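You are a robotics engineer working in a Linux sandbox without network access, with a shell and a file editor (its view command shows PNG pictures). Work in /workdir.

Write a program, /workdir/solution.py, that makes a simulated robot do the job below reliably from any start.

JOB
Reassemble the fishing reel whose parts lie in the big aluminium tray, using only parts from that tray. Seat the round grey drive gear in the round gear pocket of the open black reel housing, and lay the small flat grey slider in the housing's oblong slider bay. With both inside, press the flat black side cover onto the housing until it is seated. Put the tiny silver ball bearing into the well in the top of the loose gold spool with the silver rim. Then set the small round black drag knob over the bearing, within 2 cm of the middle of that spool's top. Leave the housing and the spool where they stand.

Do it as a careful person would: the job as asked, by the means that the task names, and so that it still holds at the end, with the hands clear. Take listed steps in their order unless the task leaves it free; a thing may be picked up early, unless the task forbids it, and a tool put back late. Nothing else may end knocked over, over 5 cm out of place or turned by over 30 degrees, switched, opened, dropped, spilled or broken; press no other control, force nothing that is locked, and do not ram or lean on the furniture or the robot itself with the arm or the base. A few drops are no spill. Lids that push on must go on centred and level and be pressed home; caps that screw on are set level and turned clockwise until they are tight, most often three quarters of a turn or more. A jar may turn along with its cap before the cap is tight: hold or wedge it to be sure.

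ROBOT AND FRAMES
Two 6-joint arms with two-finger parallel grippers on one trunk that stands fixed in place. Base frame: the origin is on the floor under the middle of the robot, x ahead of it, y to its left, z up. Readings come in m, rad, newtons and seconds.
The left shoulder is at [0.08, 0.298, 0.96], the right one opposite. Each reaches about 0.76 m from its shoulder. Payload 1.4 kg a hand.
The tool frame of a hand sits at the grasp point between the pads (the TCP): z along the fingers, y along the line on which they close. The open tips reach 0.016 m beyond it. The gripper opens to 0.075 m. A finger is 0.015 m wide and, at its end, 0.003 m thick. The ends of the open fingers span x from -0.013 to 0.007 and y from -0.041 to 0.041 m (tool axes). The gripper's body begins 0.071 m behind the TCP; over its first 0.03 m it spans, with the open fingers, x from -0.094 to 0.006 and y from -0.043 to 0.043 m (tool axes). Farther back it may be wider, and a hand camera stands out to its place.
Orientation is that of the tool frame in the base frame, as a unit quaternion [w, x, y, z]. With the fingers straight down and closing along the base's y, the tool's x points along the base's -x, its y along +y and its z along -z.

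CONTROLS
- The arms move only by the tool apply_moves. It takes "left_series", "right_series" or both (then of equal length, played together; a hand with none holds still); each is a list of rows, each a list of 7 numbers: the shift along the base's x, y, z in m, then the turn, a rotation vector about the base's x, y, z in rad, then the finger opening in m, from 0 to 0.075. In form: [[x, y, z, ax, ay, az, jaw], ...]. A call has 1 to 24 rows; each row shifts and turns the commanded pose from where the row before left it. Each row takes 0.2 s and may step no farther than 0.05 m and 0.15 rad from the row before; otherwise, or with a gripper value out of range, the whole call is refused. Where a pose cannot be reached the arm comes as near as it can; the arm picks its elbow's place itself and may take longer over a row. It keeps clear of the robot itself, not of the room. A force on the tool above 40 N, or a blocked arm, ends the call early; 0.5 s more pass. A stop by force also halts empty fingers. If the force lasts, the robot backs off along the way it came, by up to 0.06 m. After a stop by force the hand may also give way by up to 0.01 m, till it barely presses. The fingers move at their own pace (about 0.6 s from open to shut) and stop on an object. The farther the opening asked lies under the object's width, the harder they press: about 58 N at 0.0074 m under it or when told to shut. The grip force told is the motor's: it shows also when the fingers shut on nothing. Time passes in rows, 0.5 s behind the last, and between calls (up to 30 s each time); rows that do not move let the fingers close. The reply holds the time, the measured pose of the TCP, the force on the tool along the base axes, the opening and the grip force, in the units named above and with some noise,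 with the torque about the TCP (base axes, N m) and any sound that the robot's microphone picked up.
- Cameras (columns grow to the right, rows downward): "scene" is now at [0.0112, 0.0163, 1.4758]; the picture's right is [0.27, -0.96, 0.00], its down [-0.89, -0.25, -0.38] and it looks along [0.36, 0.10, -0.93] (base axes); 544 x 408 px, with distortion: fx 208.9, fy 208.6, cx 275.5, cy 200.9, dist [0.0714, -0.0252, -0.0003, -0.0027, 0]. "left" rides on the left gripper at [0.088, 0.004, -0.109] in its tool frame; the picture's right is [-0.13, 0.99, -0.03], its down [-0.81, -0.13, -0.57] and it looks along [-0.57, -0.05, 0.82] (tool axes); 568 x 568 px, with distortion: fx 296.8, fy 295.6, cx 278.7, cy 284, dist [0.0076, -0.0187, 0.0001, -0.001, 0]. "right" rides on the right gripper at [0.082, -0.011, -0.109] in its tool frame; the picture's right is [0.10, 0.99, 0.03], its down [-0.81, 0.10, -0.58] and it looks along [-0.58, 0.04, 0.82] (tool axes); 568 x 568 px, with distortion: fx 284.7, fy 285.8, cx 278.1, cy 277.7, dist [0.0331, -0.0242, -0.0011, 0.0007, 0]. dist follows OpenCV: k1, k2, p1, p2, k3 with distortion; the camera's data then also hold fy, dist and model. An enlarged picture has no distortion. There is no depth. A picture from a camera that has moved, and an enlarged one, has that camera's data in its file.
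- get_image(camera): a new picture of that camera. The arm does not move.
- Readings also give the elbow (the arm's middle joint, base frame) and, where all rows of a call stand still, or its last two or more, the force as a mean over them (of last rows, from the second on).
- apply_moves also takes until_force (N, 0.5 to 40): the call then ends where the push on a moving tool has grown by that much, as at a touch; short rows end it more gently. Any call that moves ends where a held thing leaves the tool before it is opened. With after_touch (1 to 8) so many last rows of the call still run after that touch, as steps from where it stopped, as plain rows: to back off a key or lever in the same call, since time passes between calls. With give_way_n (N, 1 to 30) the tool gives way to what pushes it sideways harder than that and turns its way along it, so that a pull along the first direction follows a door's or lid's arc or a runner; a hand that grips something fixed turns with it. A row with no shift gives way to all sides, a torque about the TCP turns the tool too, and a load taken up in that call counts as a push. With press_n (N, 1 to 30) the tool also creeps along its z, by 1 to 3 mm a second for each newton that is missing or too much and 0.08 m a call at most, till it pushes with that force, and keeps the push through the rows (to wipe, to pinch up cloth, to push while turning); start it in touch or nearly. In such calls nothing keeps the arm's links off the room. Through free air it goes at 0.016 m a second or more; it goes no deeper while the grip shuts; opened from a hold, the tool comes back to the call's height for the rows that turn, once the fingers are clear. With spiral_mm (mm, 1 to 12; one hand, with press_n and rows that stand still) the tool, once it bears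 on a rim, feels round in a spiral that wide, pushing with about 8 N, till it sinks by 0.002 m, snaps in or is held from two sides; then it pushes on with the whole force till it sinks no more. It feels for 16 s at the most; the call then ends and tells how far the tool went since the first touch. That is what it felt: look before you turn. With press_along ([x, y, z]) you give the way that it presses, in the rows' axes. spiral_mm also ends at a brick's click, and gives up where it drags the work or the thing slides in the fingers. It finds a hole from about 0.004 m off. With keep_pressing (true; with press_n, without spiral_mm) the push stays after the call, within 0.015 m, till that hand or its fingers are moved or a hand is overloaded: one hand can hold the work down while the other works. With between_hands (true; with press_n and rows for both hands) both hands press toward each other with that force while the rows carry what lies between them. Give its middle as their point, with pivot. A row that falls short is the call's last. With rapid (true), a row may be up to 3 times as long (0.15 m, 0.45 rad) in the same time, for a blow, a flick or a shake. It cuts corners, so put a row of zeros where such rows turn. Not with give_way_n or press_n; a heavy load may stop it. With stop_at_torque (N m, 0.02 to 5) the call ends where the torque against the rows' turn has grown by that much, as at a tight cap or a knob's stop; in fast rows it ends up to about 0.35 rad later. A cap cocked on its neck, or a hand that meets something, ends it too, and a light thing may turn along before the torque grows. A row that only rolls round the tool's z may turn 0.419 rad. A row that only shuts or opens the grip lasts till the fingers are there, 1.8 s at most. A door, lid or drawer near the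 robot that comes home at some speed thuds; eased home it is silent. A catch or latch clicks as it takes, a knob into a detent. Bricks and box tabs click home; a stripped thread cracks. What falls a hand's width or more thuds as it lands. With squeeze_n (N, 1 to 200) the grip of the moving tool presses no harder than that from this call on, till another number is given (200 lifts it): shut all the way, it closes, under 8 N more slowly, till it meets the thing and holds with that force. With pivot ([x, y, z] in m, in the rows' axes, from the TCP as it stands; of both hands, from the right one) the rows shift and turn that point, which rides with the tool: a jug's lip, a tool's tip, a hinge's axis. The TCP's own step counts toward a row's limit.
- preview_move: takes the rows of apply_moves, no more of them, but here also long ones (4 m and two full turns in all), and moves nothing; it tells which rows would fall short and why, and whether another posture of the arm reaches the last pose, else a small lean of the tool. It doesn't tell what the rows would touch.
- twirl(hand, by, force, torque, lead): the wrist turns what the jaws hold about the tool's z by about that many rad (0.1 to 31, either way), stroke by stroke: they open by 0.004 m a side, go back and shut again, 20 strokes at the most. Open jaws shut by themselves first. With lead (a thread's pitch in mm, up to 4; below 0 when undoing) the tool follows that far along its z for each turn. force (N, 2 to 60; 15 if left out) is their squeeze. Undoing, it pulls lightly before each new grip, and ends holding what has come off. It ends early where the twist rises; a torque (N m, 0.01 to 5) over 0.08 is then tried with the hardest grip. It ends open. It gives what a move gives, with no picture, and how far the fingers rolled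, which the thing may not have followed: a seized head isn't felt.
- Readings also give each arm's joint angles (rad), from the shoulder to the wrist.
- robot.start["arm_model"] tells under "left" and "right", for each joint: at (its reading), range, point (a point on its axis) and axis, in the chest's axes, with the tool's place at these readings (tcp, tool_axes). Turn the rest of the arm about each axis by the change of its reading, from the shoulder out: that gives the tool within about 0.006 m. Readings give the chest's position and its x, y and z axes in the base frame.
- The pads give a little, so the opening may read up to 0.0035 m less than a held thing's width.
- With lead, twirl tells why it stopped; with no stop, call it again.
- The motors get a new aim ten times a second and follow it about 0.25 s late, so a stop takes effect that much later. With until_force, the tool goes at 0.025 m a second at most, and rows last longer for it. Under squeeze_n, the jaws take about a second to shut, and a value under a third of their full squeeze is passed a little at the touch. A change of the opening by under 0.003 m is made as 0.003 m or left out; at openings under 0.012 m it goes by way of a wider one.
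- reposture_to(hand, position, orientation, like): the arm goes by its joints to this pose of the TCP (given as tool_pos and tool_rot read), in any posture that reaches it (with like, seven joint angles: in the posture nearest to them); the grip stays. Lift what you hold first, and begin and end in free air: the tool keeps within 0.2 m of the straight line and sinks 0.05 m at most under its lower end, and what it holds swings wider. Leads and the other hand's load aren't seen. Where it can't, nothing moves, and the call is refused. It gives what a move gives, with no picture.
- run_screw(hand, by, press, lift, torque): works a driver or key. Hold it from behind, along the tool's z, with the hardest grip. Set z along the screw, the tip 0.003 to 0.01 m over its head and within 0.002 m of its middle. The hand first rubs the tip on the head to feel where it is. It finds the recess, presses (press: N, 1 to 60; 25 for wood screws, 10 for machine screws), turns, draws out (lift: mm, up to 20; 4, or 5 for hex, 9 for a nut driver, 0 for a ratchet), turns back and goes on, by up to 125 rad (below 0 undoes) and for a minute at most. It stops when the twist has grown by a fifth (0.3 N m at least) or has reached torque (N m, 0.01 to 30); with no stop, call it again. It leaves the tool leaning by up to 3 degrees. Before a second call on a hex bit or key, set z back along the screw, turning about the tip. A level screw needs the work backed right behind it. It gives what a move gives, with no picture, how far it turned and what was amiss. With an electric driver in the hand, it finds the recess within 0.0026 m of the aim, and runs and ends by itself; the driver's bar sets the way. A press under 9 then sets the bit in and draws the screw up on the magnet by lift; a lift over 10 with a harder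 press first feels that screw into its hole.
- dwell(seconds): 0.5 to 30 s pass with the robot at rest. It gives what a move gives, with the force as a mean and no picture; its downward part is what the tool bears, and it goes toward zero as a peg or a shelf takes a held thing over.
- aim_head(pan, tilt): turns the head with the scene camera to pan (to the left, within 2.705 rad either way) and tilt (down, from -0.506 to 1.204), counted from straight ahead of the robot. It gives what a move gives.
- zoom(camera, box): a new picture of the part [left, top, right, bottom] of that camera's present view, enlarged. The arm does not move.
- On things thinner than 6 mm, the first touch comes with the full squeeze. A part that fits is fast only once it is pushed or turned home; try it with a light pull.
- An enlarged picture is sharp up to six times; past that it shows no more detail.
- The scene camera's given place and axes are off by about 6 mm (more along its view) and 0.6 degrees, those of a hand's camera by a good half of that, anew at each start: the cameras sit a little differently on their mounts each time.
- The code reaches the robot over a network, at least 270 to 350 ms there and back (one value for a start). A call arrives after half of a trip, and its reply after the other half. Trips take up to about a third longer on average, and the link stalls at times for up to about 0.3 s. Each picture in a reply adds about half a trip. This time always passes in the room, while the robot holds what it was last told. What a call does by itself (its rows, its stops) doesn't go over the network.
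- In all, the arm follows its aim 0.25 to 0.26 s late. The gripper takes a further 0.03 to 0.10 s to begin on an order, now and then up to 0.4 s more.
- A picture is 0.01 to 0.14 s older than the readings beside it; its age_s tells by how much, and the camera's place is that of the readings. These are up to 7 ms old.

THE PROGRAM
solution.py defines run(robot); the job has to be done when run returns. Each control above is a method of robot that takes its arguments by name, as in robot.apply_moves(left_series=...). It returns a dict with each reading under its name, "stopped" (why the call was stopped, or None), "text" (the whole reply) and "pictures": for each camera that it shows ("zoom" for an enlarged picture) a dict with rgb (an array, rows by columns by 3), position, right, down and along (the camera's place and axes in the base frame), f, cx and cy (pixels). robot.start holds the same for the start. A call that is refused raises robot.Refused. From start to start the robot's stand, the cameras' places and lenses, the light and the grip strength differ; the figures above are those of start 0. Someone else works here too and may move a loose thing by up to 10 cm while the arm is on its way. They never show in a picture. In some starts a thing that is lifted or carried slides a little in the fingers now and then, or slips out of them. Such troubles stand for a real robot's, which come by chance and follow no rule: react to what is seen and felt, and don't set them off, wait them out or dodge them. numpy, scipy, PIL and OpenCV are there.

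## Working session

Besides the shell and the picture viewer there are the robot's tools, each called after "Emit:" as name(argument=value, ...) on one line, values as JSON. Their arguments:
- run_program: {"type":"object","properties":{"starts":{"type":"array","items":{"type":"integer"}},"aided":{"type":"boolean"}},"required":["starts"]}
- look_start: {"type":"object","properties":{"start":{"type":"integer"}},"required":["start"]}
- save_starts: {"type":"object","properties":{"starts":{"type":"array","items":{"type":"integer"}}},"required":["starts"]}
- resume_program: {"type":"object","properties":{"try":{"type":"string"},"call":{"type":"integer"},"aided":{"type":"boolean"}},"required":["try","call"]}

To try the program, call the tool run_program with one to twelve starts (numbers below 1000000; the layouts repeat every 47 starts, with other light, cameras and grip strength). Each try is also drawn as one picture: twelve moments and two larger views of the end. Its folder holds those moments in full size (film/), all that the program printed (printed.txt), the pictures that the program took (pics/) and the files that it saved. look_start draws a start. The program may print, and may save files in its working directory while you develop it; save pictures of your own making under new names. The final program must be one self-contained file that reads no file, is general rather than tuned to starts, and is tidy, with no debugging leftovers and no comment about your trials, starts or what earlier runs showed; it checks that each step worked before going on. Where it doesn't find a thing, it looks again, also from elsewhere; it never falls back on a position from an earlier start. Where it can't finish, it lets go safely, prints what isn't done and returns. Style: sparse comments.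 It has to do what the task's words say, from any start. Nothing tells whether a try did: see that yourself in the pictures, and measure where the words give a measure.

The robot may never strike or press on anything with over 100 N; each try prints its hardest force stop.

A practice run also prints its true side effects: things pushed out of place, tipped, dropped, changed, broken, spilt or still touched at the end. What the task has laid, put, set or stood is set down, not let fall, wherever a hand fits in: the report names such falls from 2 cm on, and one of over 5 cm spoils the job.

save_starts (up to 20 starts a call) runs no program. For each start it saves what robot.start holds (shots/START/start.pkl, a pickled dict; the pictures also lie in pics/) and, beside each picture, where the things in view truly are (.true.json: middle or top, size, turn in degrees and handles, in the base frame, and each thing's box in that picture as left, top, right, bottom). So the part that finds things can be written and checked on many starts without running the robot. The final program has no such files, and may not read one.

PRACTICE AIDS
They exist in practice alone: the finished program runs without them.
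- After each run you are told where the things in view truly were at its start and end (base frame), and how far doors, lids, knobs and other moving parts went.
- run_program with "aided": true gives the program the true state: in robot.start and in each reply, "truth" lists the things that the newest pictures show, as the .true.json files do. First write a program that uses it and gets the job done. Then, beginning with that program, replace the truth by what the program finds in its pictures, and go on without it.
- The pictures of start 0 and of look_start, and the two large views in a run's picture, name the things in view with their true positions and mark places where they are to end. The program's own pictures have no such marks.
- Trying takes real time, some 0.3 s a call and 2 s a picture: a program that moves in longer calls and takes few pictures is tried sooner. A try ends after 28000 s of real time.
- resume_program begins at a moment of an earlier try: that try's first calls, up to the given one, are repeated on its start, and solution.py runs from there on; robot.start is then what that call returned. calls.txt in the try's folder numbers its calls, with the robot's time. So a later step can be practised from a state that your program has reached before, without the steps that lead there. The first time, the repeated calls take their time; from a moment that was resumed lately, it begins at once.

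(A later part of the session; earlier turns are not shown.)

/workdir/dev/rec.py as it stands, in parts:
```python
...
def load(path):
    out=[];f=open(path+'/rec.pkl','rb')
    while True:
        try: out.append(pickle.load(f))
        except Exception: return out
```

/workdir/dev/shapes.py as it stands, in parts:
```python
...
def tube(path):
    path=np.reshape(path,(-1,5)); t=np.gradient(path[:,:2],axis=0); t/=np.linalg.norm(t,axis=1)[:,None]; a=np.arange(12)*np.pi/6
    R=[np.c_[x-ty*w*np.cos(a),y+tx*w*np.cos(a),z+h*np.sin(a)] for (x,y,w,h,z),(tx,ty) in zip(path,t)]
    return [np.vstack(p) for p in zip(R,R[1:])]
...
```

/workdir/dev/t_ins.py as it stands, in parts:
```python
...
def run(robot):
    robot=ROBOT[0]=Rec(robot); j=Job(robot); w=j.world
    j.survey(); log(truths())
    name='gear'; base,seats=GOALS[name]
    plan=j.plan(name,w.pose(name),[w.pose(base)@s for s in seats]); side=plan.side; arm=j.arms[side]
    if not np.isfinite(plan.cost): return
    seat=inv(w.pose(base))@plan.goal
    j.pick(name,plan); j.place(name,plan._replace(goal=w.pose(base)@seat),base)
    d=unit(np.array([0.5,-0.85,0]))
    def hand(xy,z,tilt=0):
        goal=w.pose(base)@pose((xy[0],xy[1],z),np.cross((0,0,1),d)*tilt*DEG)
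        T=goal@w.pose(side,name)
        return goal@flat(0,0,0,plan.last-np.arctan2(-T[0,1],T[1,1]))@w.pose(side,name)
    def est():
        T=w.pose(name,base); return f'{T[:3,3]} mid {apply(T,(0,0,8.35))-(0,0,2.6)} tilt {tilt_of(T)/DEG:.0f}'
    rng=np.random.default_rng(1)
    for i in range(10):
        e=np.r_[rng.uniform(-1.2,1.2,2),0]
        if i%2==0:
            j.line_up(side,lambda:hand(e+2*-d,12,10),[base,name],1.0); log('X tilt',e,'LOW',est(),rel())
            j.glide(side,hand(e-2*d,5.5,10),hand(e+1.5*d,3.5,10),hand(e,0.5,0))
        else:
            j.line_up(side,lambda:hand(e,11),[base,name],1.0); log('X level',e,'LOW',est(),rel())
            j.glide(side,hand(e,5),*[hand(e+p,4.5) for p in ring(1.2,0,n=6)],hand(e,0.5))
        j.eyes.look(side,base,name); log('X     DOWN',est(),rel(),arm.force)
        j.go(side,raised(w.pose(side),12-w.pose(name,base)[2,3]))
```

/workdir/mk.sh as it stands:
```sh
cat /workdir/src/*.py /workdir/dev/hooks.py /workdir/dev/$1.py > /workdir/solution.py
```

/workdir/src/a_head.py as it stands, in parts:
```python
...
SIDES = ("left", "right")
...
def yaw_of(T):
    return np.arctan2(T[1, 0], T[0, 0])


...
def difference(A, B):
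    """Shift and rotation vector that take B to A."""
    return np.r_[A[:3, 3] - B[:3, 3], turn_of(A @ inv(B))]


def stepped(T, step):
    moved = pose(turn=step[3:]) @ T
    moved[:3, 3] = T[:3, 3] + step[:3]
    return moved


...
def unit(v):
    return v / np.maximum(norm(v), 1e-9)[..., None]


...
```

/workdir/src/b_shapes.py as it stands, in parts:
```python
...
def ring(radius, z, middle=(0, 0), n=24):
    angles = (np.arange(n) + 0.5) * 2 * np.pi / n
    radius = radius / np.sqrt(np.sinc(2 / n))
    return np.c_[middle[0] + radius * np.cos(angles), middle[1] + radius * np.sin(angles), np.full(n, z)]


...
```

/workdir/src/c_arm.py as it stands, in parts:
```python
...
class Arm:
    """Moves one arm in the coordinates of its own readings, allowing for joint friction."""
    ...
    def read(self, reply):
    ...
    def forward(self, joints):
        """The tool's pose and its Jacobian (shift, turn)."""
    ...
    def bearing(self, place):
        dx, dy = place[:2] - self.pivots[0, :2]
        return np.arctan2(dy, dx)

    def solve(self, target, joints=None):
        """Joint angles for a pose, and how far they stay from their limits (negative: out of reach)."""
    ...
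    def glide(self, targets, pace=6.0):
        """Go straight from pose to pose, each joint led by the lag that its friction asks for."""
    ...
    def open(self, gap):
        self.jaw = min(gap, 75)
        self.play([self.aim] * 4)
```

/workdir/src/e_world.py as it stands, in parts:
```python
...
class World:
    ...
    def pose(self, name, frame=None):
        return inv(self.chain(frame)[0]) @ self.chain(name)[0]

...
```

```bash
cd /workdir && cat > dev/stiff.py <<'EOF'
import sys; sys.path.insert(0,'/workdir')
from dev.core import *
class F: pass
for run in sys.argv[1:]:
    R=load(glob.glob('/workdir/runs/'+run+'*')[0]); f=F(); f.start=R[0][2]
    for side in SIDES:
        a=Arm(f,side); aim=a.pose; X=[];Y=[]
        for name,k,r in R[1:]:
            if 'press_n' in k: break
            if name=='apply_moves' and side+'_series' in k:
                for row in k[side+'_series']: aim=stepped(aim,np.r_[np.array(row[:3])*1000,row[3:6]])
                a.read(r); q=a.solve(aim,a.joints)[0]; J=a.forward(a.joints)[1]
                X.append(q-a.joints); Y.append(-J.T@np.r_[a.force/1000,r[side+'_wrist_torque']])
        X,Y=np.array(X),np.array(Y)
        if len(X)<12: continue
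        fit=np.array([np.polyfit(X[:,j],Y[:,j],1) for j in range(6)])
        print(run,side,len(X),'K',fit[:,0],'off mrad',-fit[:,1]/fit[:,0]*1000,'res mrad',((Y-fit[:,1])/fit[:,0]-X).std(0)*1000)
EOF
python3 dev/stiff.py 016 017 019 015_start1 015_start3
```

```text
016 left 74 K [23.14 21.16 58.22  1.24  3.5   6.06] off mrad [ 0.4  -4.13  0.04 27.37 -0.36 -3.55] res mrad [ 11.45  35.63  17.21 710.    29.89  14.79]
017 left 127 K [35.68 39.93 61.11 -0.41  4.7   8.1 ] off mrad [ 1.49 -4.29  0.38 37.4  -3.13  2.47] res mrad [   6.73   19.58   16.64 2065.09   21.48   10.55]
019 left 81 K [27.39 20.6  55.97 -3.36  1.19  3.87] off mrad [  0.53   7.25   3.31 -21.98  -6.1    1.05] res mrad [  9.16  31.11  16.39 252.58  85.8   10.79]
```

```bash
cd /workdir && cat > /tmp/s.py <<'EOF'
import sys; sys.path.insert(0,'/workdir')
from dev.core import *
class F: pass
R=load(glob.glob('/workdir/runs/018*')[0]); f=F(); f.start=R[0][2]; a=Arm(f,'left')
a.read(R[40][2]); aim=a.pose
for row in R[40][1]['left_series'][::-1]: aim=stepped(aim,-np.r_[np.array(row[:3])*1000,row[3:6]])
a.read(R[38][2]); q=a.solve(aim,a.joints)[0]; J=a.forward(a.joints)[1]
print((q-a.joints)*1000, -J[:3].T@a.force/1000, -J[3:].T@R[38][2]['left_wrist_torque'], difference(aim,a.pose))
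R=load(glob.glob('/workdir/runs/019*')[0]); f=F(); f.start=R[0][2]; a=Arm(f,'left'); aim=a.pose; side='left'
for i,(name,k,r) in enumerate(R):
    if name=='apply_moves' and side+'_series' in k:
        for row in k[side+'_series']: aim=stepped(aim,np.r_[np.array(row[:3])*1000,row[3:6]])
        a.read(r); q=a.solve(aim,a.joints)[0]; J=a.forward(a.joints)[1]
        if 52<i<100: print(i,((q-a.joints)*1000).round(), -J.T@np.r_[a.force/1000,r[side+'_wrist_torque']])
EOF
python3 /tmp/s.py
```

```text
[-1.51 69.44 26.67 19.5   4.4   4.06] [ 0.01  5.13  3.32  0.78  0.06 -0.03] [ 0.02 -0.14 -0.14 -0.14 -0.09  0.02] [-25.61  10.74 -36.2    0.04   0.11   0.01]
53 [ 4.  2.  1. -3.  7. -6.] [ 0.29 -0.01  0.12  0.09 -0.06  0.03]
54 [ 3. -2. -8.  3.  1.  7.] [ 0.06 -0.6  -1.01 -0.53 -0.    0.01]
56 [-4. 23. -6. -2. -1. -6.] [-0.12  0.68 -0.43 -0.68  0.03 -0.07]
58 [ -2. -20.  -4.   0.   2.  -1.] [ 0.   -0.49  0.24  0.41  0.01 -0.  ]
59 [-3. -5. -9. 10.  2. -8.] [-0.2  -0.28 -0.09  0.05  0.12 -0.07]
61 [  1.  23.   0. -15.  -1.  -2.] [-0.08  0.15 -1.19 -1.1  -0.03 -0.06]
63 [ -2. -18.  -5.   2.   1.  -1.] [ 0.05 -0.05  0.92  0.82  0.01 -0.04]
64 [  6. -18.  12. -15.  11.   2.] [ 0.23 -0.04  0.97  0.72 -0.02  0.05]
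65 [  3. -15.   8. -12.   5.  -3.] [-0.21 -0.26  1.01  0.83  0.12 -0.06]
67 [ -2. -12.  -3.  -6.  -4.   5.] [-0.2  -1.3  -1.14 -0.41  0.07 -0.04]
68 [ 5. -9.  2. -3. -3.  2.] [ 0.31 -0.09  0.61  0.45 -0.13  0.02]
70 [ -4.  16. -10.   4.  -2.  -2.] [-0.34 -0.22 -1.   -0.73  0.11 -0.04]
72 [ -0. -21.   2.  -7.   3.  -0.] [ 0.07 -0.83 -0.12  0.29 -0.07  0.03]
73 [ 5. -3.  1. -0.  8.  3.] [-0.33  0.15 -0.28 -0.31  0.08 -0.  ]
75 [-0. 18. -8. -5.  4. -5.] [ 0.06  0.02 -1.09 -0.97 -0.02 -0.01]
77 [  1. -16.  -8.   3.   3.  -1.] [-0.14 -0.97 -0.16  0.31  0.02 -0.03]
78 [  4. -14.   5. -10.   9.   1.] [0.02 0.24 1.22 0.81 0.02 0.02]
79 [-3.  4. -7. -6.  5. -3.] [-0.09 -0.28 -0.41 -0.23  0.07 -0.01]
80 [ 3.  2. -3. -1. -3.  6.] [ 0.17 -0.82 -1.41 -0.78 -0.1   0.05]
82 [-5. 17. -8.  3. -4. -7.] [-0.74 -0.22 -1.42 -1.08  0.3  -0.09]
84 [  0. -17.  -6.   2.   3.  -1.] [-0.01 -0.93 -0.52 -0.04 -0.06 -0.  ]
85 [-1. 11. -1. -3.  1. -1.] [ 0.01 -0.54 -1.59 -1.06 -0.02  0.04]
87 [ -1.  19.   4. -17.   2.  -3.] [ 0.21  0.62 -0.59 -0.8  -0.07  0.02]
89 [  1. -22.  -2.  -7.   3.  -1.] [-0.27 -1.58 -0.58  0.2   0.04  0.03]
90 [  3. -13.   9. -16.   7.  -0.] [ 0.03 -0.2   0.71  0.57  0.02  0.02]
91 [-4.  9. -0. -8.  8. -5.] [-0.45 -0.22 -1.35 -0.93  0.19 -0.06]
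92 [-4.  3. -8.  2.  8. -1.] [ 0.1  -0.7  -1.26 -0.71  0.04  0.01]
93 [-5.  3. -7.  1.  8. -0.] [-0.03 -0.42 -0.67 -0.35  0.03  0.  ]
94 [-3.  3. -6.  1.  8.  1.] [-0.   -0.26 -0.86 -0.58  0.02  0.01]
96 [-6. 25. -4. -7. -8. -8.] [ 0.1   0.09 -1.27 -1.17 -0.06  0.03]
98 [ -0. -19.   2.  -6.   2.  -1.] [-0.13 -1.05 -0.51  0.03  0.03  0.  ]
99 [-3. -7.  4.  0. -6. -7.] [ 0.08 -0.52 -0.26  0.03 -0.04  0.04]
```

```bash
cd /workdir && cat > /tmp/e1.py <<'EOF'
import sys; sys.path.insert(0,'/workdir')
from dev.ed import *
f='dev/t_ins.py'
sub(f,"d=unit(np.array([0.5,-0.85,0]))","b=arm.bearing(w.pose(base)[:3,3])-yaw_of(w.pose(base)); d=-np.array([np.cos(b),np.sin(b),0])")
sub(f,"rng.uniform(-1.2,1.2,2)","rng.uniform(-0.7,0.7,2)")
sub(f,"range(10)","range(12)")
sub(f,"j.glide(side,hand(e-2*d,5.5,10),hand(e+1.5*d,3.5,10),hand(e,0.5,0))","j.glide(side,hand(e-2*d,7.5,10),hand(e-0.5*d,5.5,10),hand(e+3.5*d,4.5,10))")
sub(f,"lambda:hand(e,11)","lambda:hand(e-1.5*d,11)")
sub(f,"j.glide(side,hand(e,5),*[hand(e+p,4.5) for p in ring(1.2,0,n=6)],hand(e,0.5))","j.glide(side,hand(e-1.5*d,7.5),hand(e,5.5),hand(e+3.5*d,5))")
EOF
python3 /tmp/e1.py; sh mk.sh t_ins
python3 - <<'EOF'
import json,numpy as np
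for s in range(47):
    T={}
    import glob
    for f in glob.glob(f'/workdir/shots/{s}/pics/*.true.json'):
        for t in json.load(open(f))['things']: T[t['name']]=t
    def r(n,y):
        if n not in T: return 0
        p=T[n].get('centre',T[n].get('top')); return int(1000*np.hypot(p[0]-.08,p[1]-y))
    print(s,'P',r('gear pocket',.298),r('gear pocket',-.298),'G',r('main drive gear',.298),r('main drive gear',-.298),end=' | ' if s%4<3 else '\n')
EOF
```

```text
0 P 422 592 G 526 511 | 1 P 530 606 G 633 548 | 2 P 454 557 G 566 484 | 3 P 530 543 G 640 483
4 P 501 517 G 610 443 | 5 P 426 566 G 532 481 | 6 P 550 580 G 647 512 | 7 P 454 555 G 569 487
8 P 500 576 G 613 518 | 9 P 452 598 G 557 526 | 10 P 412 574 G 518 490 | 11 P 539 598 G 642 537
12 P 481 503 G 591 423 | 13 P 526 524 G 636 459 | 14 P 461 563 G 571 492 | 15 P 448 548 G 552 463
16 P 529 611 G 629 546 | 17 P 490 509 G 598 432 | 18 P 467 565 G 582 503 | 19 P 508 555 G 609 479
20 P 430 563 G 534 477 | 21 P 495 638 G 595 574 | 22 P 476 511 G 590 439 | 23 P 498 526 G 611 460
24 P 477 597 G 585 532 | 25 P 457 547 G 558 459 | 26 P 562 561 G 666 502 | 27 P 488 504 G 598 429
28 P 540 535 G 651 479 | 29 P 526 570 G 632 507 | 30 P 524 610 G 626 547 | 31 P 424 548 G 543 480
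32 P 493 528 G 606 461 | 33 P 518 568 G 620 497 | 34 P 448 534 G 562 459 | 35 P 500 549 G 615 490
36 P 516 572 G 622 507 | 37 P 499 491 G 612 417 | 38 P 552 528 G 662 471 | 39 P 528 553 G 633 488
40 P 504 585 G 606 516 | 41 P 496 576 G 601 507 | 42 P 506 535 G 617 469 | 43 P 506 546 G 613 476
44 P 464 617 G 568 548 | 45 P 473 560 G 579 485 | 46 P 484 578 G 590 509 | 
```

Emit:
run_program(starts=[4], aided=true)

```text
start 4: the program crashed; ended at 120 s after 68 calls; force stops 0; side effects: main gear is still touched; picture: runs/020_start4/film.png
truly, at the start (base frame, m): main drive gear middle [0.497, -0.148, 0.766], turned -81.0 degrees; gear pocket top [0.493, 0.013, 0.76], turned -122.0 degrees; oscillation slider middle [0.501, -0.035, 0.761], turned -113.0 degrees; slider bay top [0.504, 0.028, 0.765], turned -122.0 degrees; open reel housing middle [0.47, 0.01, 0.766], turned -122.0 degrees; large ball bearing middle [0.316, -0.042, 0.759], turned -112.0 degrees; gold spool well top [0.341, 0.086, 0.78], turned -96.0 degrees; loose drag knob middle [0.391, 0.004, 0.762], turned 123.0 degrees; gold spool middle [0.341, 0.086, 0.773], turned -96.0 degrees; folded used tissue middle [0.422, 0.072, 0.76], its own corners [[0.419, 0.105, 0.758], [0.416, 0.105, 0.758], [0.416, 0.105, 0.758], [0.419, 0.105, 0.759]], 29% lying open; yellow lined reel crank middle [0.509, 0.155, 0.768], turned to 0.0 degrees (shut 0.0, open 360.0); reel side cover middle [0.339, 0.01, 0.762], turned -96.0 degrees; medium flat screwdriver bit middle [0.505, 0.109, 0.761], turned 133.0 degrees; large cross screwdriver bit middle [0.51, 0.084, 0.761], turned 179.0 degrees; bit extension middle [0.524, 0.082, 0.762], turned -93.0 degrees; green handled pliers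 handle middle [0.31, -0.393, 0.76], turned to 0.0 degrees (shut 0.0, open 32.0)
truly, at the end (base frame, m): main drive gear middle [0.495, 0.014, 0.777], turned -62.0 degrees; gear pocket top [0.492, 0.011, 0.76], turned -122.0 degrees; oscillation slider middle [0.501, -0.035, 0.761], turned -113.0 degrees; slider bay top [0.503, 0.026, 0.765], turned -122.0 degrees; open reel housing middle [0.469, 0.009, 0.766], turned -122.0 degrees; large ball bearing middle [0.316, -0.042, 0.759], turned -112.0 degrees; gold spool well top [0.341, 0.086, 0.78], turned -96.0 degrees; loose drag knob middle [0.391, 0.004, 0.762], turned 123.0 degrees; gold spool middle [0.341, 0.086, 0.773], turned -96.0 degrees; greasy tissue shred middle [0.467, -0.016, 0.759], turned -118.0 degrees; cover screw middle [0.459, -0.015, 0.759], turned -94.0 degrees; cover screw middle [0.479, -0.044, 0.759], turned -46.0 degrees; greasy tissue shred middle [0.468, -0.049, 0.76], turned -164.0 degrees; sandpaper strip middle [0.452, -0.046, 0.758], turned 158.0 degrees; large cross screwdriver bit middle [0.51, 0.084, 0.761], turned -29.0 degrees; bit extension middle [0.524, 0.082, 0.762], turned -93.0 degrees
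truly, parts that move: yellow lined reel crank turns from 0 (shut) to 360 (open) degrees: 0 at the start, 0 to 0 on the way, 0 at the end; green handled pliers handle turns from 0 (shut) to 32 (open) degrees: 0 at the start, 0 to 0 on the way, 0 at the end; small blue pliers handle turns from 0 (shut) to 32 (open) degrees: 0 at the start, 0 to 0 on the way, 0 at the end; blue banded reel crank turns from 0 (shut) to 360 (open) degrees: 0 at the start, 0 to 0 on the way, 0 at the end
Traceback (most recent call last):
  File "solution.py", line 1098, in run
    j.glide(side,hand(e-1.5*d,7.5),hand(e,5.5),hand(e+3.5*d,5))
    ~~~~~~~^^^^^^^^^^^^^^^^^^^^^^^^^^^^^^^^^^^^^^^^^^^^^^^^^^^^
  File "solution.py", line 829, in glide
    self.arms[side].glide([self.world.reading(side, T) for T in targets], 3)
    ~~~~~~~~~~~~~~~~~~~~~^^^^^^^^^^^^^^^^^^^^^^^^^^^^^^^^^^^^^^^^^^^^^^^^^^^
  File "solution.py", line 1062, in glide
    target=targets[-1]; d=difference(target,self.pose)[:3]; r=_glide(self,targets,*a,**k); log('   glide',d,'err',(self.pose-target)[:3,3],'F',self.force,'gap',round(self.gap,1)); return r
                                                              ~~~~~~^^^^^^^^^^^^^^^^^^^^^
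  File "solution.py", line 363, in glide
    path.append(self.reach(stepped(start, step * share), path[-1]))
                ~~~~~~~~~~^^^^^^^^^^^^^^^^^^^^^^^^^^^^^^^^^^^^^^^^
  File "solution.py", line 334, in reach
    raise Setback(f"a pose is out of the {self.side} arm's reach")
<run_path>.Setback: a pose is out of the right arm's reach
```

```bash
cd /workdir && grep -E ' X |plan' runs/020_start4/log.txt
```

```text
[8] plan gear t=18
[8]   plan 0.4 right 7.7 [16.  18.2 35. ]
[45] X tilt [0.  0.6 0. ] LOW [-1.9  2.3 12.9] mid [-0.6  1.7 18.5] tilt 10 true [-1.6  2.5 18. ] tilt 8 housing [493.  13. 760.] -122.0
[47] X     DOWN [ 1.  -0.1  5.7] mid [ 2.4 -0.7 11.4] tilt 10 true [ 1.4 -0.3 10. ] tilt 10 housing [493.  13. 760.] -122.0 [ 4.8  2.3 -0.8]
[54] X level [-0.5  0.6  0. ] LOW [-2.3  1.6 13.1] mid [-2.3  1.6 18.8] tilt 0 true [-3.3  1.5 18. ] tilt 1 housing [493.  12. 760.] -122.0
[56] X     DOWN [-2.9  2.   8.4] mid [-2.7  1.9 14.1] tilt 1 true [-4.7  1.8 13. ] tilt 3 housing [493.  12. 760.] -122.0 [6.9 4.2 0.9]
[62] X tilt [-0.3 -0.1  0. ] LOW [-1.6  0.7 10.5] mid [-0.3  0.2 16.1] tilt 10 true [-1.4  0.3 15. ] tilt 12 housing [493.  12. 760.] -122.0
[64] X     DOWN [ 1.  -0.7  6.2] mid [ 2.5 -1.3 11.8] tilt 11 true [ 1.1 -1.7 11. ] tilt 13 housing [493.  12. 760.] -122.0 [ 6.2  2.6 -0.4]
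[68] X level [ 0.5 -0.1  0. ] LOW [-2.6  0.8 13. ] mid [-2.2  0.7 18.8] tilt 3 true [-4.1  1.  17. ] tilt 2 housing [492.  11. 760.] -122.0
```

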